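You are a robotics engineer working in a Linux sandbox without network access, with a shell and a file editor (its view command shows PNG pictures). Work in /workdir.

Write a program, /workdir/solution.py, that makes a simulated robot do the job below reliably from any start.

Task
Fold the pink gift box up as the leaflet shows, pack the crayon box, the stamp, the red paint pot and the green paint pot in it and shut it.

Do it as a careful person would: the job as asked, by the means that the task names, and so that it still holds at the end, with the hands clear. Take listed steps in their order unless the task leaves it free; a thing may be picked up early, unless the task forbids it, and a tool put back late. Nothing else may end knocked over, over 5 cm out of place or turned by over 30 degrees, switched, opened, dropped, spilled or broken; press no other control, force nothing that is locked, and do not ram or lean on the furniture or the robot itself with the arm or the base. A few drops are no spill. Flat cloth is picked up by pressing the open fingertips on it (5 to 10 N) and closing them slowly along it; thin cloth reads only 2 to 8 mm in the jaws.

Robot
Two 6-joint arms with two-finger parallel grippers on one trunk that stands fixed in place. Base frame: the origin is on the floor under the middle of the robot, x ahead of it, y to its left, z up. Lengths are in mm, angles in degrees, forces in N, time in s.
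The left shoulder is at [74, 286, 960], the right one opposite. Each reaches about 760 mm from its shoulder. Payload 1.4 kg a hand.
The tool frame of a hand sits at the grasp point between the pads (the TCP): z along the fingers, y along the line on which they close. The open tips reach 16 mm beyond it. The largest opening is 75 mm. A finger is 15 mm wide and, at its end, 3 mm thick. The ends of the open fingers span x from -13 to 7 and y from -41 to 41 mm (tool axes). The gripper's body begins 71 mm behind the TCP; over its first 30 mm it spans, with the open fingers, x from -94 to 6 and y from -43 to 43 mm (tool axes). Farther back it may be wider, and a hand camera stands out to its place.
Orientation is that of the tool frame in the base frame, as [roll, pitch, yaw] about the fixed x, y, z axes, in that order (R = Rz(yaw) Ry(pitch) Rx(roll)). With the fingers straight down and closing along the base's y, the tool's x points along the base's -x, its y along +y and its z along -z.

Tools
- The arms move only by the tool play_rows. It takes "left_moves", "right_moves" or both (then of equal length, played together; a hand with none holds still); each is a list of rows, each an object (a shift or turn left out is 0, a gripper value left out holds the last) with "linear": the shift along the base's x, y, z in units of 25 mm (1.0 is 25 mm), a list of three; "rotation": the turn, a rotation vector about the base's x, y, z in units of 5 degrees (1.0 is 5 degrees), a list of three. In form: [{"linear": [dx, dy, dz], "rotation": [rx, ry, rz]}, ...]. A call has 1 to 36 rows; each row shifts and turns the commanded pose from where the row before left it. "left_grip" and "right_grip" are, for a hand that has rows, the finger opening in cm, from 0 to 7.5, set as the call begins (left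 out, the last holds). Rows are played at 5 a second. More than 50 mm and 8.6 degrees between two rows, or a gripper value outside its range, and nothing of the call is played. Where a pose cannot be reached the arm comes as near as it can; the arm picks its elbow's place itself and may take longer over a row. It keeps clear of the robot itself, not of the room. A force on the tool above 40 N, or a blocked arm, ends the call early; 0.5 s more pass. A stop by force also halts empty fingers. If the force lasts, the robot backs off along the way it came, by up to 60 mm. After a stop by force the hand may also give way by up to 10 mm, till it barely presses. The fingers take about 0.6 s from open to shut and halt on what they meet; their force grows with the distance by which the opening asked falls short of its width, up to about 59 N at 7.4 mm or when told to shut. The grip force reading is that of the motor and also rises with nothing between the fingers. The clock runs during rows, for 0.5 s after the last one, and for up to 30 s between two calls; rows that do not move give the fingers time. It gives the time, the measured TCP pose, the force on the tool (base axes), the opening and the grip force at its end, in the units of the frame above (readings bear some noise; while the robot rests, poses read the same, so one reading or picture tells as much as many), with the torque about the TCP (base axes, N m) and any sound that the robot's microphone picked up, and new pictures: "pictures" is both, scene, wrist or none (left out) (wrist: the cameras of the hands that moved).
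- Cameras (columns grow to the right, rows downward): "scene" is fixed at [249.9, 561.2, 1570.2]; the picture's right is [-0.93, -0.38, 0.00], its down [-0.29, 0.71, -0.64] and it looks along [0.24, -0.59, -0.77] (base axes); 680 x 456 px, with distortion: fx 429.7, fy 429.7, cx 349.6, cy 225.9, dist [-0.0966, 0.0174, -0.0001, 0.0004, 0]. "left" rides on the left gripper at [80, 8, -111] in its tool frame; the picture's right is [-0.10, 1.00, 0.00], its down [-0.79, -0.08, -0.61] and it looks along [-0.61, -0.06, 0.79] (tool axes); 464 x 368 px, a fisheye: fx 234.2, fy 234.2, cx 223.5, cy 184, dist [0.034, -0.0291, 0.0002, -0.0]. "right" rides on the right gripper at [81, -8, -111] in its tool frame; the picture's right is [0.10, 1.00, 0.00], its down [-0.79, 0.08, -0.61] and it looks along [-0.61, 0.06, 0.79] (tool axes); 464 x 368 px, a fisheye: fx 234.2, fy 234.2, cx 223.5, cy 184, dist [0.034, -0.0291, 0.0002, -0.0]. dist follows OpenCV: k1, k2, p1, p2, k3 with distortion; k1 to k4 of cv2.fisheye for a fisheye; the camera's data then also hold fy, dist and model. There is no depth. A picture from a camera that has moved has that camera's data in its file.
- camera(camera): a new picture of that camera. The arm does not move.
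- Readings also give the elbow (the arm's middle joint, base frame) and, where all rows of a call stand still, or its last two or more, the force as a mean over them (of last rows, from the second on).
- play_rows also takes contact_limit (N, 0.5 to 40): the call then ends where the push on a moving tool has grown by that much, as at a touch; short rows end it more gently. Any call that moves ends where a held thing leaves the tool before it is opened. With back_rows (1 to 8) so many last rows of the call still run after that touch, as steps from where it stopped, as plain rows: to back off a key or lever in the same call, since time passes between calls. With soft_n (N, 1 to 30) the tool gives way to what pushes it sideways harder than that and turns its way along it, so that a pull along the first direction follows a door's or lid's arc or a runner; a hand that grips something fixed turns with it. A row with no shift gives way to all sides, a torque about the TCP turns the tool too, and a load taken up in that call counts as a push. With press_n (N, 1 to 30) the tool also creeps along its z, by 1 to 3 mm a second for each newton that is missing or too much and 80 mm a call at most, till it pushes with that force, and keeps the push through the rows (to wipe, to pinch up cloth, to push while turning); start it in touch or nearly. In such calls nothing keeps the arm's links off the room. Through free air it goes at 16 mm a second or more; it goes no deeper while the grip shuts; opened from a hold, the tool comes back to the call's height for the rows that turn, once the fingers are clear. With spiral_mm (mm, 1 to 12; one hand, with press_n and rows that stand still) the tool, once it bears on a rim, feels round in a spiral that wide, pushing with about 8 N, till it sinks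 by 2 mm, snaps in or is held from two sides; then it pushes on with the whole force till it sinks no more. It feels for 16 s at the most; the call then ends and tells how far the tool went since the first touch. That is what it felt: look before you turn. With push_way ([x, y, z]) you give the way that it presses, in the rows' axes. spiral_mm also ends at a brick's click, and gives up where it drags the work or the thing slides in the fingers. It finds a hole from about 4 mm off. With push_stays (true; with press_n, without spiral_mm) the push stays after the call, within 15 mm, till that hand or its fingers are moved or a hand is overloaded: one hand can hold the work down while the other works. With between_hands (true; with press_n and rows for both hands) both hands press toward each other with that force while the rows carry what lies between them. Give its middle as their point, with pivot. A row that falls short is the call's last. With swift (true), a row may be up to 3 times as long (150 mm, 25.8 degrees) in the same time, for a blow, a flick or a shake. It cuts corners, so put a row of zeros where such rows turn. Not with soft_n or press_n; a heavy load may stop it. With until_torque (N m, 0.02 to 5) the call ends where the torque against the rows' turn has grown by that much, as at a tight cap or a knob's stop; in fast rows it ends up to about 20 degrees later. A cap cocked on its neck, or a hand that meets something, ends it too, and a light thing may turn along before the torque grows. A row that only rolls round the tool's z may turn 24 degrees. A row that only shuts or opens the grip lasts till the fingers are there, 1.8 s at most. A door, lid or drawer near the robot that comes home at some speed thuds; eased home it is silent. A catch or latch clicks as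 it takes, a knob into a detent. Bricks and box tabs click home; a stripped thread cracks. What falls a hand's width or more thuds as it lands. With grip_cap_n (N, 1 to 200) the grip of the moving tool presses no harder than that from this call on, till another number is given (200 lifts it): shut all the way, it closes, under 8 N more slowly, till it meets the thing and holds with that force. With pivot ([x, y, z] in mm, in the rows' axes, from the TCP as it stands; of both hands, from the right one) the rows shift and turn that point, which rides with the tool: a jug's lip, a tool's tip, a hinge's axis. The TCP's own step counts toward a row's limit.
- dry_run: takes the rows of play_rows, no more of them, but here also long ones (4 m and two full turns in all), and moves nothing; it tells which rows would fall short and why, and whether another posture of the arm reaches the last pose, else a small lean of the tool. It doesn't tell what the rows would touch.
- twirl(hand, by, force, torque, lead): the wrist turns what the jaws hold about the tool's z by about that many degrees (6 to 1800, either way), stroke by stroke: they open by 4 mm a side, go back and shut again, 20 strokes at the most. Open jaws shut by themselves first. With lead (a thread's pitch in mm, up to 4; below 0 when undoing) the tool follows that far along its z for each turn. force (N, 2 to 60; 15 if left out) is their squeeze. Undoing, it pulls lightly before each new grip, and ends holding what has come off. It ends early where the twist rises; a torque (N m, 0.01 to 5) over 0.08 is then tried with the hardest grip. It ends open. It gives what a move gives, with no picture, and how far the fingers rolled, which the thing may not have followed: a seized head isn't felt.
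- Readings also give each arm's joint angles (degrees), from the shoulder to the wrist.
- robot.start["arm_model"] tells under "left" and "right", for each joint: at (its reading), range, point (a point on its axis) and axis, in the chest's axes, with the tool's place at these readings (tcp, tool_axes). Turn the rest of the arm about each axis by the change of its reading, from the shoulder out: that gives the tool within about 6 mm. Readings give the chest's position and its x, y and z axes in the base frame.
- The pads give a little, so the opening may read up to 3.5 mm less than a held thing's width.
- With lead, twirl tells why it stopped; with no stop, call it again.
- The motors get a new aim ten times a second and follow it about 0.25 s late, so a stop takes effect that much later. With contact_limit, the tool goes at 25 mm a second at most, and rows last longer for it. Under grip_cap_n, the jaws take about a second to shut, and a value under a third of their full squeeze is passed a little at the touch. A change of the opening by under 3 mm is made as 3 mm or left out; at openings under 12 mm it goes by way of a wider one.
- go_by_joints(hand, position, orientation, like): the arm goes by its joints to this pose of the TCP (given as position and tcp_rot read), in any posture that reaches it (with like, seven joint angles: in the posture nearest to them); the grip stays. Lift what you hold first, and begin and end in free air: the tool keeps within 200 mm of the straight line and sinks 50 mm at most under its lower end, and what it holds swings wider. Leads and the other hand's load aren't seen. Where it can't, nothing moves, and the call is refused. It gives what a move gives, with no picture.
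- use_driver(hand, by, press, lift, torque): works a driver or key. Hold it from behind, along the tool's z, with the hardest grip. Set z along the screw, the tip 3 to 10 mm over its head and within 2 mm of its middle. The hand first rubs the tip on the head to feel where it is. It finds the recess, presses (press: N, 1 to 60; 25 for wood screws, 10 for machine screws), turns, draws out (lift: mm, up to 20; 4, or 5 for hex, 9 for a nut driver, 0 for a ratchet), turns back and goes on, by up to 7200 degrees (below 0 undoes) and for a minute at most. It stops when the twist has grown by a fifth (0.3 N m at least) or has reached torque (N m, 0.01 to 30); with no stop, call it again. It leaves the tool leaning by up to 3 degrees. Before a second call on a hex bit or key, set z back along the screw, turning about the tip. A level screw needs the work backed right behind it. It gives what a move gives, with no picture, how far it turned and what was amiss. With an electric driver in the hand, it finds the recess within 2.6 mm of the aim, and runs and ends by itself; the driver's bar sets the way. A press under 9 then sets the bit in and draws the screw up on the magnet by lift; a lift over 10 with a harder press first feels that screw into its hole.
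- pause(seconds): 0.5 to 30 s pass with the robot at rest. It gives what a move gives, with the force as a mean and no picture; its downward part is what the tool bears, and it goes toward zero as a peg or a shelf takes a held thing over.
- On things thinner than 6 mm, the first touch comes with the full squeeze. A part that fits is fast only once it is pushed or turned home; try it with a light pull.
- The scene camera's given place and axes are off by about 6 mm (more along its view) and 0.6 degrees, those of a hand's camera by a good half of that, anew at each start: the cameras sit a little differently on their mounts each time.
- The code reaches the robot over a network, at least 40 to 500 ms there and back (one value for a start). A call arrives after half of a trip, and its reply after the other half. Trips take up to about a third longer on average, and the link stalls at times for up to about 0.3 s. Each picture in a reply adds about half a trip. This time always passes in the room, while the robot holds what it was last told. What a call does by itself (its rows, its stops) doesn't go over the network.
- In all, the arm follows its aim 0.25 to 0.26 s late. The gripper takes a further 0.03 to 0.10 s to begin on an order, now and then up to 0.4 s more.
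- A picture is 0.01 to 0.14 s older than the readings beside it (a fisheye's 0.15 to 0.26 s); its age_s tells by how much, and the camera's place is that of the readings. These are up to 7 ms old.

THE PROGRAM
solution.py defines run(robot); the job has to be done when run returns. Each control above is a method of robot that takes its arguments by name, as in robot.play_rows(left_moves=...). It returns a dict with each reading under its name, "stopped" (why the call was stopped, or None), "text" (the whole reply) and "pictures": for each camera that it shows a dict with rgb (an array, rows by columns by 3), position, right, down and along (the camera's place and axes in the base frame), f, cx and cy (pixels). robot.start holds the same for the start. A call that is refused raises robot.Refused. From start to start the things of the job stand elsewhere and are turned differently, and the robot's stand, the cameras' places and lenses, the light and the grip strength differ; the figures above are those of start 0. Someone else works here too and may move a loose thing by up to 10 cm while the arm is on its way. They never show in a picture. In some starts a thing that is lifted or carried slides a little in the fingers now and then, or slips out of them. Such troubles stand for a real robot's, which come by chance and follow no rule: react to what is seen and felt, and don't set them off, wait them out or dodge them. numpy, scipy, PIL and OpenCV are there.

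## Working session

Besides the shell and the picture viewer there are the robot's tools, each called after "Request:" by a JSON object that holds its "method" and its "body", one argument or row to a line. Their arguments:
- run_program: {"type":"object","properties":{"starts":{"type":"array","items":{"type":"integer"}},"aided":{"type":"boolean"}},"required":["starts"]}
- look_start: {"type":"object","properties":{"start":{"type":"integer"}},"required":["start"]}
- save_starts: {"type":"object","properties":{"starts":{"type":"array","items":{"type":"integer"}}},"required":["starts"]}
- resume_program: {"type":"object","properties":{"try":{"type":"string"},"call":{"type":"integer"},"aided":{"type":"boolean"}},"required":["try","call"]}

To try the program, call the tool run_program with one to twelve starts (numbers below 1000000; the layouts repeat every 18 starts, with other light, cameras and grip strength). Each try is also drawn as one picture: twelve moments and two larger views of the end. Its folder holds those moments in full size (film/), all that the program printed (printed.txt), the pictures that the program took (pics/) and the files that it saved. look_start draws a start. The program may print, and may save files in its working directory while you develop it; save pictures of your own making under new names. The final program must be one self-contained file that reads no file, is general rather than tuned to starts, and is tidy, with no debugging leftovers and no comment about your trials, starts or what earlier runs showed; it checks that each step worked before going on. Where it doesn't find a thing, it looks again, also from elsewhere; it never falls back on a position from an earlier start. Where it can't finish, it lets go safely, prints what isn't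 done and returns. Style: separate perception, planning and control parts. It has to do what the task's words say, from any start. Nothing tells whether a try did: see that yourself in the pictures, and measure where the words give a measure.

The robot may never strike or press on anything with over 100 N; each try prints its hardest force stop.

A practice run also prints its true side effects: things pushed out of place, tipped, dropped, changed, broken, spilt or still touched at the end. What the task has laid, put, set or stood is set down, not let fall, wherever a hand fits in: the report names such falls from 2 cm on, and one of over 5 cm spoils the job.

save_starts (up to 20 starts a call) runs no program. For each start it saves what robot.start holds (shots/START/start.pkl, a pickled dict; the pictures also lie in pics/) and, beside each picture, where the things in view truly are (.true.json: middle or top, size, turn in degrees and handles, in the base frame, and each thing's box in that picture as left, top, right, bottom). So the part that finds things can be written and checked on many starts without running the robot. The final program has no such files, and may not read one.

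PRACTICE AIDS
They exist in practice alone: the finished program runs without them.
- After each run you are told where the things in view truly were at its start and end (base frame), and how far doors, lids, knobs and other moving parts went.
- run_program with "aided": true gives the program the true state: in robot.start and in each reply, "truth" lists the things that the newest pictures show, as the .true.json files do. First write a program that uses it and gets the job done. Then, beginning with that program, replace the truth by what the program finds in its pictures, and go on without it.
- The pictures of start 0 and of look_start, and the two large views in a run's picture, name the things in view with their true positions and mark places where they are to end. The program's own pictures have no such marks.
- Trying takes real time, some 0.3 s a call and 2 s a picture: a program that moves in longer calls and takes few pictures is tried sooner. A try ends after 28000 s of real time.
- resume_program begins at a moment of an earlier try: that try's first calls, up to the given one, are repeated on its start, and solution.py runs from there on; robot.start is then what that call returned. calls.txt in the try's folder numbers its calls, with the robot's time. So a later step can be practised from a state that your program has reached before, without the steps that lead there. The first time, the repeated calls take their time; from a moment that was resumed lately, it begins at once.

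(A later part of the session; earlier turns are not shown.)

```bash
cd /workdir; cat src/0_head.py src/2_plan.py
```

```text
"""Folds the pink gift box, packs the four goods into it and shuts it.

Lengths are in mm, angles in degrees, forces in N. A pose is (position, rotation matrix).
The box frame has its origin on the table under the middle of the box's floor, Y toward the
roll-over front wall and Z up. A panel's angle is 0 when flat and 90 when in its final place.
"""
from collections import namedtuple
from contextlib import suppress

import cv2
import numpy as np
from scipy.optimize import least_squares

TABLE = 740.0
CARD = 2.6
UP = np.array([0.0, 0.0, 1.0])
HANDS = ('left', 'right')


class Trouble(Exception):
    """A step of the job could not be done."""


# ======================================================================================
# Geometry: rotations, the arms, the blank and the goods
# ======================================================================================

def vec(*values):
    return np.array(values, float)


def unit(v):
    return v / (np.linalg.norm(v, axis=-1, keepdims=True) + 1e-12)


def cos_sin(angle):
    return vec(np.cos(np.radians(angle)), np.sin(np.radians(angle)))


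def wrap(angle, period=360):
    return (angle + period / 2) % period - period / 2


def turn(rotation_vector):
    return cv2.Rodrigues(np.radians(np.array(rotation_vector, float)))[0]


def turn_of(rotation):
    """The rotation vector of a rotation matrix."""
    skew = (rotation - rotation.T)[[2, 0, 1], [1, 2, 0]] / 2
    sine, cosine = np.linalg.norm(skew), (np.trace(rotation) - 1) / 2
    if cosine < -0.99:
        return np.degrees(cv2.Rodrigues(rotation)[0].ravel())
    return unit(skew) * np.degrees(np.arctan2(sine, cosine))


def rot_x(angle):
    return turn([angle, 0, 0])


def rot_y(angle):
    return turn([0, angle, 0])


def rot_z(angle):
    return turn([0, 0, angle])


JOINT_LOW = vec(-148, -88, 2, -88, 2, -118)
JOINT_HIGH = vec(173, 118, 175, 88, 178, 118)
JOINT_STIFFNESS = vec(80, 80, 80, 10, 10, 10)       # N m / rad
WRIST_TO_TCP = vec(44, 0, 166.3)


def mirror(hand):
    return 1 if hand == 'left' else -1


def shoulder(hand):
    return vec(60, 300 * mirror(hand), 960)


def arm_chain(q, hand):
    """A point on each joint's axis, the axes, and the tool's pose."""
    side = mirror(hand)
    frame = rot_z(-side * q[0])
    points = [shoulder(hand), shoulder(hand) + frame @ vec(20, 0, 0)]
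    axes = [-side * UP] + [frame[:, 1]] * 3
    for angle, link in zip(q[1:4], (vec(0, 0, 264), vec(-60, 0, 245), vec(0, 0, 74))):
        frame = frame @ rot_y(angle)
        points.append(points[-1] + frame @ link)
    axes.append(-side * frame[:, 0])
    frame = frame @ rot_x(-side * (q[4] - 90)) @ rot_z(-side * q[5])
    axes.append(-side * frame[:, 2])
    points.append(points[-1])
    return np.array(points), np.array(axes), (points[-1] + frame @ WRIST_TO_TCP, frame)


def forward(q, hand):
    return arm_chain(q, hand)[2]


def inverse(pose, hand):
    """Joint angles, elbow up. A pose beyond reach gives those of the stretched arm."""
    side = mirror(hand)
    wrist = pose[0] - pose[1] @ WRIST_TO_TCP - shoulder(hand)
    heading = np.degrees(np.arctan2(wrist[1], wrist[0]))
    frame, wrist = rot_z(-heading) @ pose[1], rot_z(-heading) @ wrist
    swing = -np.degrees(np.arcsin(np.clip(frame[1, 2], -1, 1)))
    pitch = np.degrees(np.arctan2(frame[0, 2], frame[2, 2])) % 360
    rest = (rot_y(pitch) @ rot_x(swing)).T @ frame
    roll = np.degrees(np.arctan2(rest[1, 0], rest[0, 0]))
    x, _, z = wrist - rot_y(pitch) @ vec(0, 0, 74) - vec(20, 0, 0)
    upper, lower = 264, np.hypot(245, 60)
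    bend = np.arccos(np.clip((x * x + z * z - upper ** 2 - lower ** 2) / (2 * upper * lower), -1, 1))
    lift = np.degrees(np.arctan2(x, z) - np.arctan2(lower * np.sin(bend), upper + lower * np.cos(bend)))
    elbow = np.degrees(bend) + 13.76
    return vec(-side * heading, lift, elbow, pitch - lift - elbow, 90 - side * swing, -side * roll)


# Balls (x, y, z, radius) that enclose the hand, and the corners of the trunk's platform.
HAND_BALLS = np.array([[80, 0, -111, 22], [-75, 25, -86, 22], [-75, -25, -86, 22], [-10, 40, -75, 22],
                       [-10, -40, -75, 22], [-44, 0, -130, 35], [-44, 0, -170, 45], [0, 0, 0, 12]])
PLATFORM = vec(-65, -430, 780), vec(160, 430, 852)


def joint_margin(pose, hand):
    """Degrees left to the nearest joint limit or a stretched elbow, or mm left to the trunk."""
    q, balls = inverse(pose, hand), pose[0] + HAND_BALLS[:, :3] @ pose[1].T
    clearance = np.linalg.norm(balls - np.clip(balls, *PLATFORM), axis=1) - HAND_BALLS[:, 3]
    return min((q - JOINT_LOW).min(), (JOINT_HIGH - q).min(), q[2] - 24, clearance.min())


def lever_arms(q, hand, point):
    """How the point moves (m) for each radian of each joint."""
    points, axes, _ = arm_chain(q, hand)
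    return np.cross(axes, point - points) / 1000


def gravity_torques(q, hand):
    points, axes, (_, frame) = arm_chain(q, hand)
    centres = [(points[1] + points[2]) / 2, (points[2] + points[3]) / 2, (points[3] + points[4]) / 2,
               points[4] + frame @ vec(0, 0, 15), points[4] + frame @ vec(12, 0, 75)]
    torques = np.zeros(6)
    for link, (mass, centre) in enumerate(zip((1.5, 1.0, 0.45, 0.4, 0.7), centres), 2):
        torques[:link] -= 9.81e-3 * mass * np.cross(axes, centre - points)[:link, 2]
    return torques


# Hinges: parent, a point on the crease and the direction away from the parent, all in the flat blank.
# Names ending in - and + lie toward -X and +X.
HINGES = {
    'front': (None, (0, 76.5), (0, 1)),
    'top': ('front', (0, 121.3), (0, 1)),
    'inner': ('top', (0, 128.4), (0, 1)),
    'back': (None, (0, -76.6), (0, -1)),
    'lid': ('back', (0, -121.6), (0, -1)),
    'flap': ('lid', (0, -264.7), (0, -1)),
    'side-': (None, (-86.5, 0), (-1, 0)),
    'side+': (None, (86.5, 0), (1, 0)),
    'front ear-': ('side-', (-109, 73.3), (0, 1)),
    'front ear+': ('side+', (109, 73.3), (0, 1)),
    'back ear-': ('side-', (-109, -73.3), (0, -1)),
    'back ear+': ('side+', (109, -73.3), (0, -1)),
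    'wing-': ('lid', (-82, -205), (-1, 0)),
    'wing+': ('lid', (82, -205), (1, 0)),
}
PANELS = list(HINGES)


def blank_pieces():
    """Convex pieces of the blank: panel, corners, and for each edge c (cut), f (fold) or - (unused)."""
    def across(wide, y0, narrow, y1):
        return [(wide, y0), (narrow, y1), (-narrow, y1), (-wide, y0)]

    pieces = [(None, across(86.5, -76.6, 86.5, 76.5), 'ffff'),
              ('front', across(88, 76.5, 88, 121.3), 'cfc-'),
              ('top', across(86, 121.3, 84, 128.4), '----'),
              ('inner', across(83.7, 128.4, 81.5, 170.2), 'cccf'),
              ('back', across(87, -76.6, 87, -121.6), 'cfc-'),
              ('lid', across(82, -121.6, 82, -264.7), 'fff-'),
              ('flap', across(77, -264.7, 65, -300.5), 'ccc-')]
    halves = [('inner', [(30, 170.2), (32, 173.2), (63, 173.2), (65, 170.2)], '-c--'),
              ('side', [(86.5, -73.3), (131.8, -73.3), (131.8, 73.3), (86.5, 73.3)], 'fcf-'),
              ('front ear', [(89.5, 73.3), (129.5, 73.3), (129.5, 112), (119.5, 130.4), (89.5, 130.4)], '-cccc'),
              ('back ear', [(89.5, -73.3), (129.5, -73.3), (129.5, -106.5), (119.5, -125.3), (89.5, -125.3)],
               '-cccc'),
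              ('wing', [(82, -128), (95, -132.5), (104, -141.5), (118.8, -167), (118.8, -243), (82, -256)],
               'ccccc-')]
    for name, corners, kinds in halves:
        for sign, mark in ((-1, '-'), (1, '+')):
            pieces.append((name if name in HINGES else name + mark, [(sign * x, y) for x, y in corners], kinds))
    return pieces


def panel_frames(angles):
    """For the floor and then each panel, the rotation and shift from the flat blank into the box frame."""
    frames = {None: (np.eye(3), UP * CARD / 2)}
    for (name, (parent, point, out)), angle in zip(HINGES.items(), angles):
        point, fold = vec(*point, 0), turn(angle * vec(out[1], -out[0], 0))
        rotation, shift = frames[parent]
        frames[name] = (rotation @ fold, shift + rotation @ (point - fold @ point))
    return np.array([f[0] for f in frames.values()]), np.array([f[1] for f in frames.values()])


def panel_point(name, flat, angles):
    """Where a point of the flat blank lies in the box frame, given some panels' angles by name."""
    rotations, shifts = panel_frames([angles.get(panel, 0) for panel in PANELS])
    index = PANELS.index(name) + 1
    return rotations[index] @ vec(*flat) + shifts[index]


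class Blank:
    """Points along the blank's edges, and the pieces that can hide them."""

    def __init__(self):
        index = {name: i for i, name in enumerate([None] + PANELS)}
        pieces = blank_pieces()
        self.piece_frame = np.array([index[piece[0]] for piece in pieces])
        self.borders = np.zeros((len(pieces), 6, 3))
        samples = []
        for i, (name, corners, kinds) in enumerate(pieces):
            corners = np.array(corners, float)
            for k, (a, b) in enumerate(zip(corners, np.roll(corners, -1, 0))):
                length, along = np.linalg.norm(b - a), unit(b - a)
                out = vec(along[1], -along[0])
                out *= np.sign(out @ (a - corners.mean(0)))
                self.borders[i, k] = [*out, out @ a]
                if kinds[k] != '-' and length > 10:
                    for s in np.linspace(4, length - 4, max(1, int(length / 6))):
                        samples.append([index[name], *(a + s * along), *out, kinds[k] == 'c', 0])
        samples += [[0, sign * x, 69, 0, 1, 1, 1] for sign in (-1, 1) for x in range(33, 64, 5)]
        samples = np.array(samples)
        self.frame = samples[:, 0].astype(int)
        self.point = np.pad(samples[:, 1:3], ((0, 0), (0, 1)))
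        self.out = np.pad(samples[:, 3:5], ((0, 0), (0, 1)))
        self.cut, self.slot = samples[:, 5] > 0, samples[:, 6] > 0
        carried = np.zeros((len(index), len(PANELS)), bool)
        for j, name in enumerate(PANELS):
            carried[j + 1] = carried[index[HINGES[name][0]]]
            carried[j + 1, j] = True
        self.rides_on = carried[self.frame]

    def first_hit(self, rotations, shifts, eye, targets):
        """Where the ray from the eye to each target first meets the card, as a share of its length."""
        rotations, shifts = rotations[self.piece_frame], shifts[self.piece_frame]
        start = np.einsum('pij,pi->pj', rotations, eye - shifts)
        ray = (targets - eye) @ rotations
        share = -start[:, None, 2] / (ray[..., 2] + 1e-9)
        hit = start[:, None, :2] + share[..., None] * ray[..., :2]
        outside = hit @ self.borders[..., :2].transpose(0, 2, 1) - self.borders[:, None, :, 2]
        return np.where((outside.max(-1) <= 0.3) & (share > 0), share, np.inf).min(0)


BLANK = Blank()

# What is packed, in this order: its size, the turn after which it looks the same (0 if round), the colours of its
# top's rim and middle, the fingertips' height on it, the hand's lean toward its camera and its place in the box.
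Good = namedtuple('Good', 'length width height period rim middle grip lean place')
GOODS = {'green paint pot': Good(38, 38, 31, 0, 'green', 'white', 12, 15, (-49, 27)),
         'stamp': Good(40, 40, 21, 90, 'wood', 'red', 6, 15, (0, 27)),
         'red paint pot': Good(38, 38, 31, 0, 'red', 'white', 12, 15, (49, 27)),
         'crayon box': Good(95, 52, 18, 180, 'yellow', 'yellow', 5, 0, (0, -33))}
BOARD = 8.0


# ======================================================================================
# Planning: the hands' paths, in the box frame
# ======================================================================================

TIP = vec(0, 0, 16)
BASE_FRAME = np.zeros(3)
SQUEEZE = 12

# A spot of the tool is at a point, with the tool in an attitude, and the tool exerts a force through a bearing spot.
Station = namedtuple('Station', 'point attitude spot force bearing', defaults=(TIP, None, None))
# One move through stations, with the jaws' opening, the longest step, the grip's cap and rows of rest at its end.
Stroke = namedtuple('Stroke', 'stations gap pace cap rest', defaults=(None, 45, 200, 0))

FLAP_DEPTHS = {'side': 45.3, 'wing': 36.8, 'flap': 35.8, 'top': 48.9}


def attitude(camera, toward=(0, 1), lean=0):
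    """Fingers down, with the camera on one side of them and the hand leaning toward a side."""
    x = vec(camera[0], camera[1], 0)
    return turn(lean * np.cross(UP, vec(toward[0], toward[1], 0))) @ np.column_stack([x, np.cross(-UP, x), -UP])


def pad(tool, side, gap):
    """The tip of the pad of the finger that is on this side."""
    return vec(0, np.sign(tool[:2, 1] @ side[:2]) * gap / 2, 16)


def placed(station, box):
    """The pose of the tool at a station, in the base frame."""
    rotation = rot_z(box[2]) @ station.attitude
    return vec(box[0], box[1], TABLE) + rot_z(box[2]) @ station.point - rotation @ station.spot, rotation


def least_margin(strokes, hand, box):
    return min(joint_margin(placed(station, box), hand) for stroke in strokes for station in stroke.stations)


def within_reach(station, hand, box):
    """The station, with the hand leaning toward its shoulder as far as it takes to get there."""
    toward = rot_z(-box[2]) @ unit((shoulder(hand) - placed(station, box)[0]) * [1, 1, 0])
    leaning = [station._replace(attitude=turn(lean * np.cross(UP, toward)) @ station.attitude)
               for lean in range(0, 25, 4)]
    return max(leaning, key=lambda choice: min(joint_margin(placed(choice, box), hand), 8))


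def crease_of(name):
    """A point on the crease of a panel whose parent lies flat, the way out from it, and the panel's depth."""
    _, point, out = HINGES[name]
    return vec(*point, CARD / 2), vec(*out, 0), FLAP_DEPTHS[name.strip('-+')]


PINCH_LEAN, PINCH_GRIP = 25, 18


def pinch_round(name, angle, end, side, force):
    """One finger pins the card while the other draws the panel's edge up and over by a lean of the hand.

    Once the panel stands high enough the jaws overfold it to end. Gives the strokes and whether they do that.
    """
    origin, out, depth = crease_of(name)
    back = min(46, 70 - depth * cos_sin(angle)[0])
    heel, press = origin - out * back + UP * CARD / 2, -UP * force

    def rise(lean):
        return np.degrees(np.arcsin(min(0.95, cos_sin(angle)[1] + back / depth * cos_sin(lean)[1])))

    def span(lean, above):
        return depth * cos_sin(above)[0] + back * cos_sin(lean)[0]

    def pinned(lean, gap, force=None, share=0.0, shift=0):
        tool = attitude(side * np.cross(out, UP), -out, lean)
        spot = pad(tool, -out, gap)
        return Station(heel + shift, tool, spot, force, spot * [1, 1 - 2 * share, 1])

    last, upright = rise(PINCH_LEAN) > 56, angle >= 60
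    gap = span(PINCH_LEAN, rise(PINCH_LEAN)) - (2 if last else 7)
    if upright:
        gap = span(PINCH_LEAN, angle - PINCH_LEAN)
    elif last:
        gap = max(gap, span(PINCH_LEAN, 56) - 2)

    def held(lean):
        return gap if upright else max(gap, span(lean, rise(lean)))
< truncated lines 350-359 >
...) / 11)) + 1)[1:]]
    wide = 62 if last else 75
    return strokes + [Stroke([pinned(20, wide, press * 0.6)], wide, 49),
                      Stroke([pinned(15, wide, -3 * UP), pinned(15, wide, shift=12 * UP),
                              pinned(0, wide, shift=75 * UP)], pace=40)], last


def wall_grip(name, angle, side, height):
    """The station at which the jaws are on the two faces of a raised side wall, this far from its crease."""
    origin, out, _ = crease_of(name)
    angle = np.clip(angle, 84, 96)
    return Station(origin + height * (cos_sin(angle) @ [out, UP]), attitude((0, side), out, 90 - angle))


def slide_path(grip, box, goals):
    """Stations in the base frame that take the gripped box through these places."""
    stations = []
    for goal in goals:
        for place in np.linspace(box, goal, int(abs((goal - box) / [40, 40, 8]).max()) + 2)[1:]:
            stations.append(Station(vec(*place[:2], 0) + rot_z(place[2]) @ grip.point, rot_z(place[2]) @ grip.attitude))
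        box = goal
    return stations


def hold_down(place, tool, force):
    """The shut jaws press on the box's floor: the strokes that begin the hold, and those that end it."""
    point = vec(*place, CARD)
    above = [Station(point - tool[:, 2] * away, tool) for away in (100, 12)]
    pressing = [Station(point, tool, force=-UP * force * k) for k in (0, 0.1, 0.25, 0.5, 0.75, 1)]
    return [Stroke(above, 0), Stroke(pressing, pace=25)], [Stroke(pressing[::-2] + above[::-1], pace=35)]


def brace(force):
    """One finger pins the floor and the other sets a side upright, as a stop for the front wall.

    Gives the strokes that begin the hold, and those that end it.
    """
    tool, heel, shut = attitude((0, -1), (-0.17, -0.985), 25), vec(28, -45, CARD), 59

    def pinning(gap, z=0, share=None):
        return Station(heel + UP * z, tool, pad(tool, vec(-1, 0), gap) + [6, 0, 0],
                       None if share is None else -UP * force * share)

    above = [pinning(75, z) for z in (100, 12)]
    pressing = [pinning(75, 0, share) for share in (0, 0.1, 0.25, 0.5, 0.75, 1)]
    return ([Stroke(above, 75), Stroke(pressing, pace=25), Stroke([pinning(shut, 0, 1)], shut, 8, 14)],
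            [Stroke(pressing[-1:], 75), Stroke(pressing[::-2] + above[::-1], pace=35)])


def ear_fold(name, side_angle, ear_angle):
    """One finger swings an ear in. Then the jaws pinch it toward its side wall."""
    across, along = (1 if name[-1] == '+' else -1), (1 if 'front' in name else -1)
    tool, wide, shut = attitude((0, along), (0, along), 25), 52, 14

    def behind(angle, clear, push, gap=wide):
        angles = {'side' + name[-1]: side_angle, name: angle}
        flat = vec(across * 116, along * np.interp(angle, [20, 90], [117 + 4 * along, 109 + 2 * along]), -clear)
        point = panel_point(name, flat, angles)
        inward = panel_point(name, flat + UP, angles) - point
        return Station(vec(*point[:2], 13), tool, pad(tool, vec(-across, 0), gap + 3) - [4, 0, 0],
                       push * inward * [1, 1, 0])

    def astride(gap, y):
        return Station(vec(across * (87 + 25 * cos_sin(side_angle)[0]), along * y, 13), tool,
                       pad(tool, vec(across, 0), gap), vec(0, -along, 0))

    def raised(station, z):
        return station._replace(point=station.point + UP * z)

    first, last, begun = behind(ear_angle, 26, 0, 0), behind(75, 16, 0, 40), min(ear_angle + 15, 60)
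    return [Stroke([raised(first, 70), raised(first, 30), first], 0), Stroke([behind(begun, 8, 1)], wide, 12),
            Stroke([behind(angle, 8, 2) for angle in np.linspace(begun, 90, 5)[1:]], pace=15),
            Stroke([astride(34, 66)], 34, 12, 20), Stroke([astride(24, 60)], 24, 8, 20),
            Stroke([astride(shut, 56)], shut, 8, 20, 2), Stroke([astride(30, 62)], 30),
            Stroke([astride(34, 84), last, raised(last, 85)], 40, 25)]


def strip_edge(angles):
    """Y and Z of the free edge of the strip that becomes the front wall."""
    return panel_point('inner', (0, 170.2, 0), angles)[1:]


def strip_lift(angles):
    """A pad pushes on the strip's edge and lifts it by friction, till it springs back no lower than a fingertip."""
    tool, edge = attitude((1, 0), (0, 1), 10), strip_edge(angles)
    spot = pad(tool, vec(0, 1), 44) - [3, 0, 0]
    bite = min(edge[1], 10)
    start = vec(0, edge[0] + 12, edge[1] - bite)
    ground = -UP * (3 if bite < 10 else 0)
    first, lifting = np.degrees(np.arctan2(edge[1], edge[0] - 76.5)), []
    for angle in np.linspace(first + 2, 72, 14):
        out, up = np.interp(angle, [5, 30], [93, 89]) * cos_sin(angle)
        push = np.interp(angle, [15, 50], [8, 4.5])
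        lifting.append(Station(vec(0, 76.5 + out, up - bite), tool, spot, vec(0, -push, 1)))
    clear = lifting[-1]._replace(force=None)
    return [Stroke([Station(start + UP * z, tool, spot) for z in (70, 15)], 44),
            Stroke([Station(start, tool, spot, ground)], pace=20, rest=1),
            Stroke([Station(start - [0, 12, 0], tool, spot, ground / 2 - [0, push, 0]) for push in (2, 5, 8)],
                   pace=15, rest=1),
            Stroke(lifting, pace=15),
            Stroke([clear, clear._replace(point=vec(0, 135, 85)), clear._replace(point=vec(0, 170, 115))], 60, 25)]


def on_strip(point, lean, gap, force=None):
    """The tip of the finger nearer to the box's middle is at a point (Y, Z) and exerts a force (Y, Z)."""
    tool = attitude((1, 0), (0, 1), lean)
    return Station(vec(0, *point), tool, pad(tool, vec(0, -1), gap + 3) - [3, 0, 0],
                   None if force is None else vec(0, *force))


def wall_raise(angles):
    """One finger pushes the lifted strip up against its stop; the other trails outside."""
    start = np.maximum(strip_edge(angles) + [14, -20], 24)
    first = np.degrees(np.arctan2(start[1], start[0] - 76.5))
    rising = [on_strip([76.5, CARD / 2] + np.interp(angle, [first, first + 25], [84, 72]) * cos_sin(angle), 26, 46,
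                       3 * cos_sin(angle + 90) - [0, 1]) for angle in np.linspace(min(first + 5, 70), 80, 5)]
    return [Stroke([on_strip(start + [25, 50], 26, 46), on_strip(start, 26, 46)], 46, 40), Stroke(rising, pace=20)]


def wall_roll():
    """That finger lays the strip over the ears and swings it home, while the other comes to back the wall."""
    def tip(bend):
        posed = {'front': 90, 'top': min(0.88 * bend, 88), 'inner': bend - min(0.88 * bend, 88)}
        return panel_point('inner', (0, np.interp(bend, [0, 80, 150], [148, 156, 158]), -2.8), posed)[1:]

    strokes = []
    for bend in range(-4, 181, 8):
        lean = np.interp(bend, [80, 165], [24, 0])
        gap = 46 if bend < 75 else (76 - tip(max(bend - 12, 90))[0]) / cos_sin(lean)[0]
        push = np.interp(bend, [12, 28, 90, 108], [3, 6, 8, 10]) * cos_sin(180 + bend)
        strokes.append(Stroke([on_strip(tip(bend), lean, gap, np.minimum(push, 0) - [1, 0])], gap, 12, 50))
    return strokes


def wall_squeeze():
    """The jaws shut on the doubled wall, which brings its tabs over their slots, and let go."""
    return [Stroke([on_strip((67, 9), 0, 9, (0, -5))], 0, 12, 50, 2), Stroke([], 0, cap=15), Stroke([], 30),
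            Stroke([on_strip((56.5, z), 0, 30) for z in (14, 110)], pace=30)]


def wall_press(force):
    """Both fingertips press on the front wall's top, over the tabs."""
    tool, top, spot = attitude((0, 1)), vec(0, 72, 48), TIP + [2, 0, 0]
    above = [Station(top + UP * z, tool, spot) for z in (35, 8)]
    pressing = [Station(top, tool, spot, -UP * force * k) for k in (0.1, 0.3, 0.6, 1)]
    return [Stroke(above, 70), Stroke(pressing, pace=15, rest=2), Stroke(pressing[::-2] + above[::-1], pace=35)]


def lid_lift(angles):
    """The jaws take the flap by its faces and lift the lid, till it springs back no lower than a fingertip."""
    def gripping(back, reach=16, force=None):
        posed = {'back': back, 'lid': angles['lid'], 'flap': angles['flap']}
        return Station(panel_point('flap', (0, -264.7 - reach, 0), posed),
                       attitude((1, 0), (0, 1), sum(posed.values()) - 90), force=force)

    first, eased = angles['back'], 17
    return [Stroke([gripping(first, 78), gripping(first, 55)], 36), Stroke([gripping(first)], pace=25),
            Stroke([], 0, cap=20),
            Stroke([gripping(back, force=1.5 * UP) for back in np.linspace(first, 44, 6)[1:]], pace=35, cap=20, rest=1),
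            Stroke([gripping(eased)], pace=35, cap=20), Stroke([], 60), Stroke([gripping(eased, 70)], pace=35)]


def on_lid(slope, push=0.0, clear=0.0):
    """The shut fingers bear on the lid near its edge, with back wall and lid bent by slope in all."""
    back = min(0.88 * slope, 89)
    tool, inward = attitude((1, 0), (0, 1), np.interp(slope, [70, 180], [-30, -15])), vec(0, *cos_sin(slope - 90)) * [1, 1, -1]
    edge = panel_point('lid', (0, -264.7, -CARD / 2), {'back': back, 'lid': slope - back})
    under = slope < 72
    inset = np.interp(slope, [110, 160], [28, 45]) * (vec(0, *cos_sin(-72)) if under else vec(0, *cos_sin(-slope)))
    return Station(edge + inset - clear * (vec(0, *cos_sin(18)) if under else inward), tool,
                   pad(tool, vec(0, 1), 6) + [2, 0, 0], push * inward)


def lid_push(first, last, push=2):
    count = int(abs(last - first) / 8) + 2
    return [Stroke([on_lid(slope, push) for slope in np.linspace(first, last, count)[1:]], pace=25, rest=1)]


def lid_approach(slope):
    behind = on_lid(slope, clear=22)
    return [Stroke([behind._replace(point=behind.point - 70 * behind.attitude[:, 2]), behind], 0, 40)]


def fence(y, z, push=0.0):
    """The shut fingers, leaning away from the box, have their tips here."""
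    tool = attitude((1, 0), (0, 1), 45)
    return Station(vec(0, y, z), tool, pad(tool, vec(0, -1), 6) + [2, 0, 0], vec(0, -push, 0))


CREASE_STIFFNESS = 3.6      # N mm for each degree by which a long crease would spring back


def on_flap(slope, flap, relaxed, clear=0.0):
    """Those fingertips bear on the flap and hold both it and the lid at these angles. The flap rests at relaxed."""
    angles = {'back': 87, 'lid': slope - 87, 'flap': flap}
    point = panel_point('flap', (0, -288.7, -3 - clear), angles)
    levers = [point - panel_point('lid', (0, y, 0), angles) for y in (-264.7, -121.6)]
    springs = vec(min(flap - relaxed, 0.31 * flap + 12), min(3 * (flap - relaxed), 35))
    force = np.linalg.solve([[z, -y] for _, y, z in levers], CREASE_STIFFNESS * springs)
    return Station(point, attitude((1, 0), (0, 1), 45), TIP + [2, 0, 0], vec(0, *force))


def back_stop(force):
    """The shut fingers stand on the table behind the back wall: the strokes that begin the hold, and that end it."""
    tool = attitude((1, 0), (0, -1), 6)

    def behind(y, z, force=None):
        return Station(vec(0, y, z), tool, TIP + [2, 0, 0], force)

    pressing = [behind(-83, 0, -UP * force * k) for k in (0.05, 0.25, 0.5, 0.75, 1)]
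    return ([Stroke([behind(-60, 130), behind(-106, 90), behind(-106, 12)], 0, 35),
             Stroke([behind(-83, 8)], pace=12, rest=1), Stroke(pressing, pace=25)],
            [Stroke(pressing[::-2] + [behind(-100, 15), behind(-106, 90), behind(-60, 130)], pace=35)])


def holding(good, place, heading, force=None):
    """The jaws are about a thing whose foot is at this place, with the camera toward the heading."""
    camera = cos_sin(heading)
    return Station(place + UP * good.grip, attitude(camera, camera, good.lean), TIP + [2, 0, 0], force)


def pick_up(good, place, heading):
    """The strokes that take a thing from above and lift it."""
    above, grip, lifted = (holding(good, place + UP * z, heading) for z in (50, 0, 62 - place[2]))
    return [Stroke([above], min(good.width + 24, 75), rest=1), Stroke([grip], pace=20, rest=1),
            Stroke([], 0, cap=SQUEEZE, rest=3), Stroke([lifted], pace=30, cap=SQUEEZE)]


def best_heading(good, place, yaw, others):
    """The heading from which the right hand can take a thing with its fingers clear of the others, or None."""
    def merit(heading):
        fingers = place[:2] + np.outer([-1, 1], cos_sin(heading + 90)) * (good.width / 2 + 14)
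        room = min([np.linalg.norm(fingers - other[:2], axis=1).min() for other in others] + [42])
        return room + margins[heading] / 8 - abs(wrap(heading - 180)) / 45

    margins = {heading: least_margin(pick_up(good, place, heading), 'right', BASE_FRAME)
               for heading in np.arange(0, 360, good.period or 30) + yaw}
    return max([heading for heading in margins if margins[heading] > 7], key=merit, default=None)


def draw_nearer(good, place, yaw):
    """Both fingertips go behind a thing that lies too far off, and draw it toward the right shoulder."""
    away = unit((place - shoulder('right'))[:2])
    offs = np.arange(4) * 90 + yaw - np.degrees(np.arctan2(away[1], away[0]))
    face = np.argmin(abs(wrap(offs)))
    if good.period:
        away = cos_sin(90 * face + yaw)
    depth, breadth = (good.width, good.length) if face % 2 else (good.length, good.width)
    tool = attitude(-away, -away, 25)

    def behind(distance, z):
        station = Station(place + [*(away * (depth / 2 + distance)), z], tool, TIP + [7, 0, 0])
        return within_reach(station, 'right', BASE_FRAME)

    return [Stroke([behind(24, 55)], breadth / 2), Stroke([behind(24, 7)], pace=20, rest=1),
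            Stroke([behind(-50, 7)], pace=15, rest=1), Stroke([behind(-30, 9), behind(-30, 60)], pace=30)]


def put_down(good):
    """The strokes that set a held thing at its place in the box, and those that leave it there."""
    def over(z, force=None):
        return holding(good, vec(*good.place, CARD + z), 0, force)

    return ([Stroke([over(62)], pace=35, cap=SQUEEZE),
             Stroke([over(12), over(0, -2.5 * UP)], pace=18, cap=SQUEEZE, rest=1)],
            [Stroke([over(0)], good.width + 9, rest=1), Stroke([over(35), over(70)], pace=30, rest=1)])


def viewpoints(target, hand, box, height=120):
    """Reachable stations from which the hand's camera sees a point, the best reachable first."""
    stations = [Station(vec(*(target - 45 * cos_sin(heading)), height), attitude(cos_sin(heading)))
                for heading in range(0, 360, 45)]
    margins = [joint_margin(placed(station, box), hand) for station in stations]
    return [stations[i] for i in np.argsort(margins)[::-1] if margins[i] > 9]


def box_places(edge):
    """The ways (x, y, yaw) that the box is slid, within the arms' reach and with its near panels on the table."""
    x, pivot, close = max(385, edge + 140), max(345, edge + 100), max(358, edge + 60)
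    return {'wing': [vec(x, 380, 0)],
            'turn': [vec(x - 10, 380, -20), vec(pivot, 350, -55), vec(pivot, 300, -125), vec(x, 220, -170),
                     vec(x, 200, -180)],
            'front': [vec(close, 135, -180)], 'pack': [vec(close, 55, -180)]}


def overhead(x, y, z, heading=180):
    return [Stroke([Station(vec(x, y, z), attitude(cos_sin(heading)))], 75, rest=1)]
```

```bash
cd /workdir; cat src/3_act.py src/4_job.py
```

```text
# ======================================================================================
# Control: playing strokes on soft arms
# ======================================================================================

LONGEST_PULL = 0.085    # m by which a command may lie beyond the tool before the arm counts as blocked


class Halted(Trouble):
    """A move ended early."""


class Arms:
    """Moves the hands to true poses, allowing for the arms' estimated errors and for their give."""

    def __init__(self, robot, estimate):
        self.robot, self.estimate, self.readings = robot, estimate, robot.start
        self.command = {hand: self.read_pose(hand) for hand in HANDS}
        self.clicks = 0

    def read_pose(self, hand):
        roll, pitch, yaw = self.readings[hand + '_tcp_rot']
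        return vec(*self.readings[hand + '_position']), rot_z(yaw) @ rot_y(pitch) @ rot_x(roll)

    def joints(self, hand):
        return inverse(self.read_pose(hand), hand)

    def gap(self, hand):
        return self.readings[hand + '_finger_gap']

    def station(self, hand, box, spot=TIP):
        """Where the hand is, in the frame of this box."""
        position, rotation = self.estimate.tool_pose(self.joints(hand), hand)
        back = rot_z(-box[2])
        return Station(back @ (position + rotation @ spot - [box[0], box[1], TABLE]), back @ rotation, spot)

    def picture(self, camera):
        return View(self.robot.camera(camera=camera)['pictures'][camera])

    def aim(self, hand, station, box):
        """The pose to command so that the hand truly is at the station and exerts its force."""
        position, rotation = wanted = placed(station, box)
        for _ in range(3):
            reached = self.estimate.tool_pose(inverse((position, rotation), hand), hand)
            position, rotation = position + wanted[0] - reached[0], wanted[1] @ reached[1].T @ rotation
        q = inverse((position, rotation), hand)
        if station.force is not None:
            bearing = station.spot if station.bearing is None else station.bearing
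            give = lever_arms(q, hand, position + rotation @ bearing) @ rot_z(box[2]) @ station.force / JOINT_STIFFNESS
            pull = np.linalg.norm(give @ lever_arms(q, hand, position))
            q = q + np.degrees(give) * min(1, LONGEST_PULL / (pull + 1e-9))
        return forward(np.clip(q, JOINT_LOW, JOINT_HIGH), hand)

    def _rows(self, hand, poses, pace):
        """Rows from the commanded pose through these poses. Wide turns follow the joints, without sinking."""
        rows, last = [], self.command[hand]
        for pose in poses:
            between = []
            if np.linalg.norm(turn_of(pose[1] @ last[1].T)) > 25:
                floor = min(last[0][2], pose[0][2])
                joints = np.linspace(inverse(last, hand), inverse(pose, hand), 5)[1:-1]
                between = [(np.maximum(p, [-np.inf, -np.inf, floor]), r) for p, r in (forward(q, hand) for q in joints)]
            for step in between + [pose]:
                shift, rotation = step[0] - last[0], turn_of(step[1] @ last[1].T)
                count = int(max(np.linalg.norm(shift) / pace, np.linalg.norm(rotation) / 8.4)) + 1
                rows += [{'linear': (shift / count / 25).tolist(), 'rotation': (rotation / count / 5).tolist()}] * count
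                last = step
        return rows

    def _send(self, hand, rows, stroke):
        """Plays rows and gives the reason why they ended early, if they did."""
        grip = {} if stroke.gap is None else {hand + '_grip': float(np.clip(stroke.gap, 0, 75)) / 10}
        for first in range(0, len(rows), 36):
            try:
                self.readings = self.robot.play_rows(**{hand + '_moves': rows[first:first + 36]}, **grip,
                                                     grip_cap_n=stroke.cap)
            except self.robot.Refused as refusal:
                return str(refusal)
            self.clicks += 'click' in self.readings['text']
            if self.readings['stopped'] or 'out of reach' in self.readings['text']:
                return self.readings['stopped'] or 'out of reach'
        return None

    def play(self, hand, strokes, box=None, carrying=False):
        """Plays strokes that are given in the frame of the box as it is estimated, or of another one."""
        box = self.estimate.box if box is None else box
        for stroke in strokes:
            poses = [self.aim(hand, station, box) for station in stroke.stations] or [self.command[hand]]
            for tries_left in (2, 1, 0):
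                rows = self._rows(hand, poses, stroke.pace) + [{'linear': [0, 0, 0]}] * stroke.rest
                stopped = self._send(hand, rows, stroke)
                self.command[hand] = self.read_pose(hand) if stopped else poses[-1]
                if not stopped:
                    break
                if carrying or 'left the tool' not in stopped or not tries_left:
                    raise Halted(f'the {hand} hand was halted ({stopped})')
                poses = poses[np.argmin([np.linalg.norm(pose[0] - self.command[hand][0]) for pose in poses]):]

    def _make_up(self, hand, goal, box, extra, most):
        """Where the hand has got to, and the extra force that makes up for most of its lag."""
        position, rotation = self.read_pose(hand)
        levers = lever_arms(self.joints(hand), hand, position + rotation @ goal.spot) @ rot_z(box[2])
        here = self.station(hand, box, goal.spot).point
        extra = extra + 0.8e-3 * np.linalg.solve(levers.T @ (levers / JOINT_STIFFNESS[:, None]), goal.point - here)
        return here, extra * min(1, most / (np.linalg.norm(extra) + 1e-9))

    def steer(self, hand, stations, extra, most=6):
        """Goes to one station after another, making up for each lag at the next. Gives the extra force so learnt."""
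        for goal in stations:
            self.play(hand, [Stroke([goal._replace(force=goal.force + extra)], pace=10, rest=1)])
            here, extra = self._make_up(hand, goal, self.estimate.box, extra, most)
            self.note(hand, goal, goal.point - here, extra, 0)
        return extra

    def follow(self, hand, strokes, most=11):
        """Pushes along strokes of one station each, against a load that is known only roughly.

        The aim stays two stations ahead of the hand, and a hand that lags pushes harder, by up to most.
        Tells whether it got to the end.
        """
        box, extra, reached = self.estimate.box, np.zeros(3), 0
        path = [stroke.stations[0] for stroke in strokes]
        for _ in range(len(path) + 10):
            ahead = min(reached + 2, len(path) - 1)
            goal = path[ahead]
            self.play(hand, [strokes[ahead]._replace(stations=[goal._replace(force=goal.force + extra)])])
            if ahead == len(path) - 1:
                return True
            here, extra = self._make_up(hand, goal, box, extra, most)
            reached += np.argmin([np.linalg.norm(station.point - here) for station in path[reached:ahead + 2]])
            self.note(hand, goal, goal.point - here, extra, reached)
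        return False

    def note(self, *what):
        pass

    def withdraw(self, hand, gap):
        """Opens the jaws and lifts the hand straight up from where it is."""
        here = self.station(hand, BASE_FRAME)
        above = within_reach(here._replace(point=vec(*here.point[:2], max(here.point[2] + 30, 90))), hand, BASE_FRAME)
        for stroke in Stroke([here._replace(point=here.point + 2 * UP)], gap), Stroke([above], pace=25):
            with suppress(Halted):
                self.play(hand, [stroke], BASE_FRAME)

    def attempt(self, hand, strokes, box=None, gap=None):
        """Plays the strokes and tells whether they ran through. If not, the hand is withdrawn with that gap."""
        try:
            self.play(hand, strokes, box)
        except Halted:
            self.withdraw(hand, gap)
            return False
        return True


# ======================================================================================
# The job: each step is played, looked at and repeated where it fell short
# ======================================================================================

class Job:
    def __init__(self, robot):
        self.estimate = Estimate()
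        self.arms = Arms(robot, self.estimate)
        self.press = 28
        self.places = {}
        self.seen = {}
        self.releases = {}

    # ---- Looking

    def angles(self):
        return {name: self.estimate.angle(name) for name in PANELS}

    def glance(self, hand):
        return self.estimate.absorb(self.arms.picture(hand), hand, self.arms.joints(hand), self.arms.gap(hand))

    def view_from(self, hand, station):
        self.arms.attempt(hand, [Stroke([station], 75, rest=1)])
        return self.glance(hand)

    def look(self, hand, target=(0, 0), height=120):
        """Updates the estimate from where the hand is and, if that does not show enough, from elsewhere."""
        if self.glance(hand) and not self.estimate.unsure:
            return
        for attempt, station in enumerate(viewpoints(vec(*target), hand, self.estimate.box, height)[:4]):
            if self.view_from(hand, station) and (not self.estimate.unsure or attempt > 0):
                self.estimate.unsure.clear()
                return
        raise Trouble('the box was not found')

    def approach(self, hand, plan):
        """Goes to where a plan begins, looks from there, and gives the plan as it then stands."""
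        first = plan()[0]
        self.arms.play(hand, [first._replace(stations=first.stations[:1], rest=1)])
        self.estimate.box_moved(3)
        self.glance(hand)
        return plan()

    def learn_arm(self, hand, target):
        """Views of the box in several postures tell the arm's errors. Gives how many of them showed it."""
        box, shown = self.estimate.box, 0
        to_shoulder = rot_z(-box[2]) @ (shoulder(hand) - placed(Station(vec(*target, 0), np.eye(3)), box)[0])
        heading = np.degrees(np.arctan2(to_shoulder[1], to_shoulder[0]))
        for roll, lean, height in ((80, 0, 130), (0, -20, 100), (-80, 20, 90), (0, 0, 80)):
            camera = cos_sin(heading + roll)
            station = Station(vec(*(target - 30 * camera), height), attitude(camera, cos_sin(heading + 90), lean))
            if joint_margin(placed(station, box), hand) > 9:
                shown += self.view_from(hand, station)
        return shown

    def find_box(self):
        self.arms.play('right', overhead(300, -330, 190), BASE_FRAME)
        for aside in (None, (300, 480, 200), (320, -20, 200)):
            if aside:
                self.arms.play('left', overhead(*aside), BASE_FRAME)
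            scene = self.arms.picture('scene')
            self.places = box_places(table_edge(scene))
            self.estimate.box_moved(15 if aside else 0, search_box(scene, vec(430, 210, 0), np.zeros(len(PANELS)), 200, 48)[1])
            self.glance('left')
            if self.learn_arm('left', vec(-30, -40)) >= 2:
                return
        raise Trouble('the box was not found')

    # ---- Holding and sliding the box

    def park(self, hand):
        self.arms.play(hand, overhead(0, -170, 130, 0) if hand == 'left' else overhead(40, 330, 150, 0))

    def hold(self, hand, plan):
        """Begins a hold on the box, which lasts till let_go."""
        self.arms.play(hand, self.approach(hand, lambda: plan[0]))
        self.releases[hand] = plan[1]

    def let_go(self, hand):
        self.arms.play(hand, self.releases.pop(hand))

    def slide_box(self, hand, grips, goals):
        """Takes the box by a raised wall, with the handiest of these grips, and slides it through these places."""
        for _ in range(3):
            grip = max(grips, key=lambda grip: least_margin([Stroke(slide_path(grip, self.estimate.box, goals))],
                                                            hand, BASE_FRAME))
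            def above():
                return within_reach(grip._replace(point=grip.point + 70 * UP), hand, self.estimate.box)

            self.arms.play(hand, self.approach(hand, lambda: [Stroke([above()], 36), Stroke([grip], pace=25),
                                                              Stroke([], 0, cap=22)]))
            self.arms.play(hand, [Stroke(slide_path(grip, self.estimate.box, goals), pace=40, cap=22, rest=1)],
                           BASE_FRAME)
            self.estimate.box_moved(8, goals[-1])
            self.arms.play(hand, [Stroke([], 36), Stroke([above()], pace=40, rest=1)])
            self.look(hand)
            if (abs(self.estimate.box - goals[-1]) < [25, 25, 10]).all():
                return
            goals = [goal for goal in goals[:-1] if goal[2] < self.estimate.box[2]] + goals[-1:]
        raise Trouble('the box could not be slid')

    def slide_by_side(self, name, goals):
        self.slide_box('left', [wall_grip(name, self.estimate.angle(name), side, 17) for side in (-1, 1)], goals)

    # ---- Folding

    def pinch(self, name, end):
        """One round of pinching a panel up. Tells whether it was overfolded, and None if the hand was halted."""
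        def plan():
            return max((pinch_round(name, self.estimate.angle(name), end, side, self.press) for side in (-1, 1)),
                       key=lambda choice: least_margin(choice[0][:1], 'left', self.estimate.box))

        if self.estimate.angle(name) < 6:
            self.approach('left', lambda: plan()[0])
        angle, (strokes, overfolds) = self.estimate.angle(name), plan()
        if not self.arms.attempt('left', strokes, gap=75):
            self.press, overfolds = max(self.press - 1.5, 23), False
        self.estimate.box_moved(3)
        self.estimate.panel_moved(name, 0.69 * end - 30 if overfolds else angle + 14, angle - 8, 105)
        self.look('left', HINGES[name][1])
        return overfolds

    def crease(self, name, wanted, end, ease=4):
        """Folds a panel over, in rounds, till it springs back to no less than the wanted angle."""
        for _ in range(14):
            if self.estimate.angle(name) >= wanted:
                return
            wanted -= ease * self.pinch(name, end)
        raise Trouble(f'the {name} does not stay up')

    def fold_sides_and_wings(self):
        self.crease('side-', 76, 160)
        clear = vec(self.places['wing'][0][0], self.estimate.box[1] + 60, 0)
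        self.slide_by_side('side-', [clear] + self.places['wing'])
        self.crease('wing-', 86, 171, 1.5)
        self.slide_by_side('side-', self.places['turn'])
        self.crease('side+', 76, 160)
        self.crease('wing+', 86, 171, 1.5)
        self.crease('flap', 36, 95)
        self.slide_by_side('side+', self.places['front'])

    def tuck_ears(self, hand, end):
        for mark in '-+':
            name, side = f'{end} ear{mark}', 'side' + mark
            for tries in range(4):
                if self.estimate.angle(name) > 78 - 3 * tries:
                    break
                if tries == 3:
                    raise Trouble(f'the {name} does not stay in')
                self.arms.attempt(hand, self.approach(
                    hand, lambda: ear_fold(name, self.estimate.angle(side), self.estimate.angle(name))), gap=45)
                self.estimate.box_moved(3)
                self.estimate.panel_moved(side, self.estimate.angle(side), spread=2)
                self.estimate.panel_moved(name, 83, -4, 104)
                self.look(hand, (0, np.sign(HINGES[name][1][1]) * 140))

    def lift_strip(self):
        for _ in range(4):
            if strip_edge(self.angles())[1] > 36:
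                return
            self.arms.attempt('right', self.approach('right', lambda: strip_lift(self.angles())), gap=60)
            self.estimate.panel_moved('top', self.estimate.angle('top') + 3)
            self.estimate.panel_moved('front', 30, -2, 60)
            self.look('right', (0, 150))
        raise Trouble('the front strip could not be lifted')

    def fold_front_ears(self):
        self.park('left')
        self.learn_arm('right', vec(10, 150))
        self.park('right')
        self.pinch('top', 0)
        self.hold('left', hold_down((0, -30), attitude((1, 0), (0, -1), 25), 30))
        self.tuck_ears('right', 'front')
        self.lift_strip()
        self.let_go('left')

    def roll_front_wall(self):
        for _ in range(3):
            self.hold('left', brace(30))
            self.estimate.panel_moved('side+', 89)
            if self.arms.attempt('right', self.approach('right', lambda: wall_raise(self.angles())), gap=60):
                self.arms.follow('right', wall_roll())
                self.arms.attempt('right', wall_squeeze(), gap=40)
            self.let_go('left')
            self.park('left')
            if self.wall_is_rolled():
                return
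        raise Trouble('the front wall could not be rolled over')

    def wall_is_rolled(self):
        """Looks at the front wall, which either stands doubled or has sprung back."""
        for name in ('side-', 'side+', 'front ear-', 'front ear+'):
            self.estimate.panel_moved(name, 86)
        self.estimate.panel_moved('front', 89, 20, 94)
        self.estimate.panel_moved('top', 82, 0, 100)
        self.estimate.panel_moved('inner', 97, 0, 110)
        self.estimate.box_moved(4)
        self.look('right', (0, 80))
        return self.estimate.angle('front') > 80 and self.estimate.angle('top') + self.estimate.angle('inner') > 150

    def lock_front_wall(self):
        clicks = self.arms.clicks
        for force in (22, 26, 30):
            self.arms.attempt('right', self.approach('right', lambda: wall_press(force)), gap=70)
            if self.arms.clicks > clicks:
                for name in ('front', 'top', 'inner', 'side-', 'side+', 'front ear-', 'front ear+'):
                    self.estimate.panel_moved(name, 89.5, spread=1)
                return
        raise Trouble('the tabs did not click')

    def raise_back_wall(self):
        self.slide_box('right', [Station(vec(0, 73, 20), attitude((1, 0)))], self.places['pack'])
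        self.hold('right', hold_down((0, 12), attitude((1, 0), (0, 1), 35), 22))
        self.tuck_ears('left', 'back')
        self.arms.play('left', self.approach('left', lambda: lid_lift(self.angles())))
        self.estimate.panel_moved('back', 17, -2, 40)
        self.glance('left')
        slope = max(self.estimate.angle('back') + self.estimate.angle('lid'), 15)
        self.arms.play('left', lid_approach(slope) + lid_push(slope, 126) + lid_push(126, 60, 0)
                       + [Stroke([on_lid(60, clear=30)])])
        self.let_go('right')
        self.estimate.box_moved(3)
        self.estimate.panel_moved('back', 50, 0, 70)
        self.estimate.panel_moved('lid', 14, 0, 40)
        self.look('right', (0, 30))

    # ---- Packing

    def spot(self, name, near, reach):
        """Looks for a thing from where the right hand is. Gives its foot and yaw, or None."""
        view = self.estimate.locate(self.arms.picture('right'), 'right', self.arms.joints('right'))
        for other, good in GOODS.items():
            found = find_good(view, good, *((near, reach) if other == name else (vec(*near[:2], BOARD), 330)))
            if other == name and not found and reach < 330:
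                found = find_good(view, good, vec(*near[:2], BOARD), 330)
            if found:
                level = CARD if (abs(self.in_box(found[0])) < [86, 76]).all() else BOARD
                found = find_good(view, good, vec(*found[0][:2], level), 20) or found
                self.seen[other] = found
            if other == name:
                result = found
        return result

    def in_box(self, place):
        return (rot_z(-self.estimate.box[2]) @ place - rot_z(-self.estimate.box[2]) @ vec(*self.estimate.box[:2], 0))[:2]

    def search(self, name):
        """Finds a thing, from one place after another."""
        box = self.estimate.box
        lookouts = [(400, -220), (box[0] + 20, box[1] - 50), (480, -330), (300, -330), (470, -120), (380, -480)]
        for x, y in lookouts:
            self.arms.attempt('right', overhead(x, y, 130), BASE_FRAME)
            found = self.spot(name, vec(x, y, BOARD), 330)
            if found:
                return found
        raise Trouble(f'the {name} was not found')

    def is_packed(self, name, place, yaw):
        good, turned = GOODS[name], yaw - self.estimate.box[2]
        extent = abs(cos_sin(turned)) * good.length + abs(cos_sin(turned + 90)) * good.width if good.period else good.width
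        return (abs(self.in_box(place) - [0, -5]) + extent / 2 < [79, 63]).all()

    def pack(self, name):
        good, deeper = GOODS[name], 0
        found = self.seen.get(name) or self.search(name)
        for _ in range(10):
            place, yaw = found
            if self.is_packed(name, place, yaw):
                return
            heading = best_heading(good, place, yaw, [seen[0] for other, seen in self.seen.items() if other != name])
            if heading is None:
                self.arms.attempt('right', draw_nearer(good, place, yaw), BASE_FRAME)
                found = self.spot(name, place, 90) or self.search(name)
                continue
            self.arms.play('right', pick_up(good, place, heading)[:1], BASE_FRAME)
            found = self.spot(name, place, 40)
            if found and np.linalg.norm(found[0] - place) < 25 and abs(wrap(found[1] - yaw, good.period or 1)) < 20:
                place, heading = found[0], heading + wrap(found[1] - yaw, good.period or 1)
                if self.carry(good, pick_up(good, place - UP * deeper, heading)):
                    place = placed(Station(vec(*good.place, 0), np.eye(3), np.zeros(3)), self.estimate.box)[0] * [1, 1, 0]
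                else:
                    deeper = 4
                found = self.spot(name, place + UP * CARD, 40)
            found = found or self.search(name)
        raise Trouble(f'the {name} could not be packed')

    def carry(self, good, picking):
        """Takes a thing and sets it in the box. False if it was missed or lost on the way."""
        laying, leaving = put_down(good)
        try:
            self.arms.play('right', picking[:3], BASE_FRAME)
            for strokes, frame in ((picking[3:], BASE_FRAME), (laying[:1], None), (laying[1:], None)):
                if abs(self.arms.gap('right') - good.width + 1) > 8:
                    raise Halted('nothing is held')
                self.arms.play('right', strokes, frame, carrying=True)
        except Halted:
            self.arms.withdraw('right', good.width + 16)
            return False
        self.arms.play('right', leaving)
        return True

    def pack_goods(self):
        for name in GOODS:
            self.pack(name)
```

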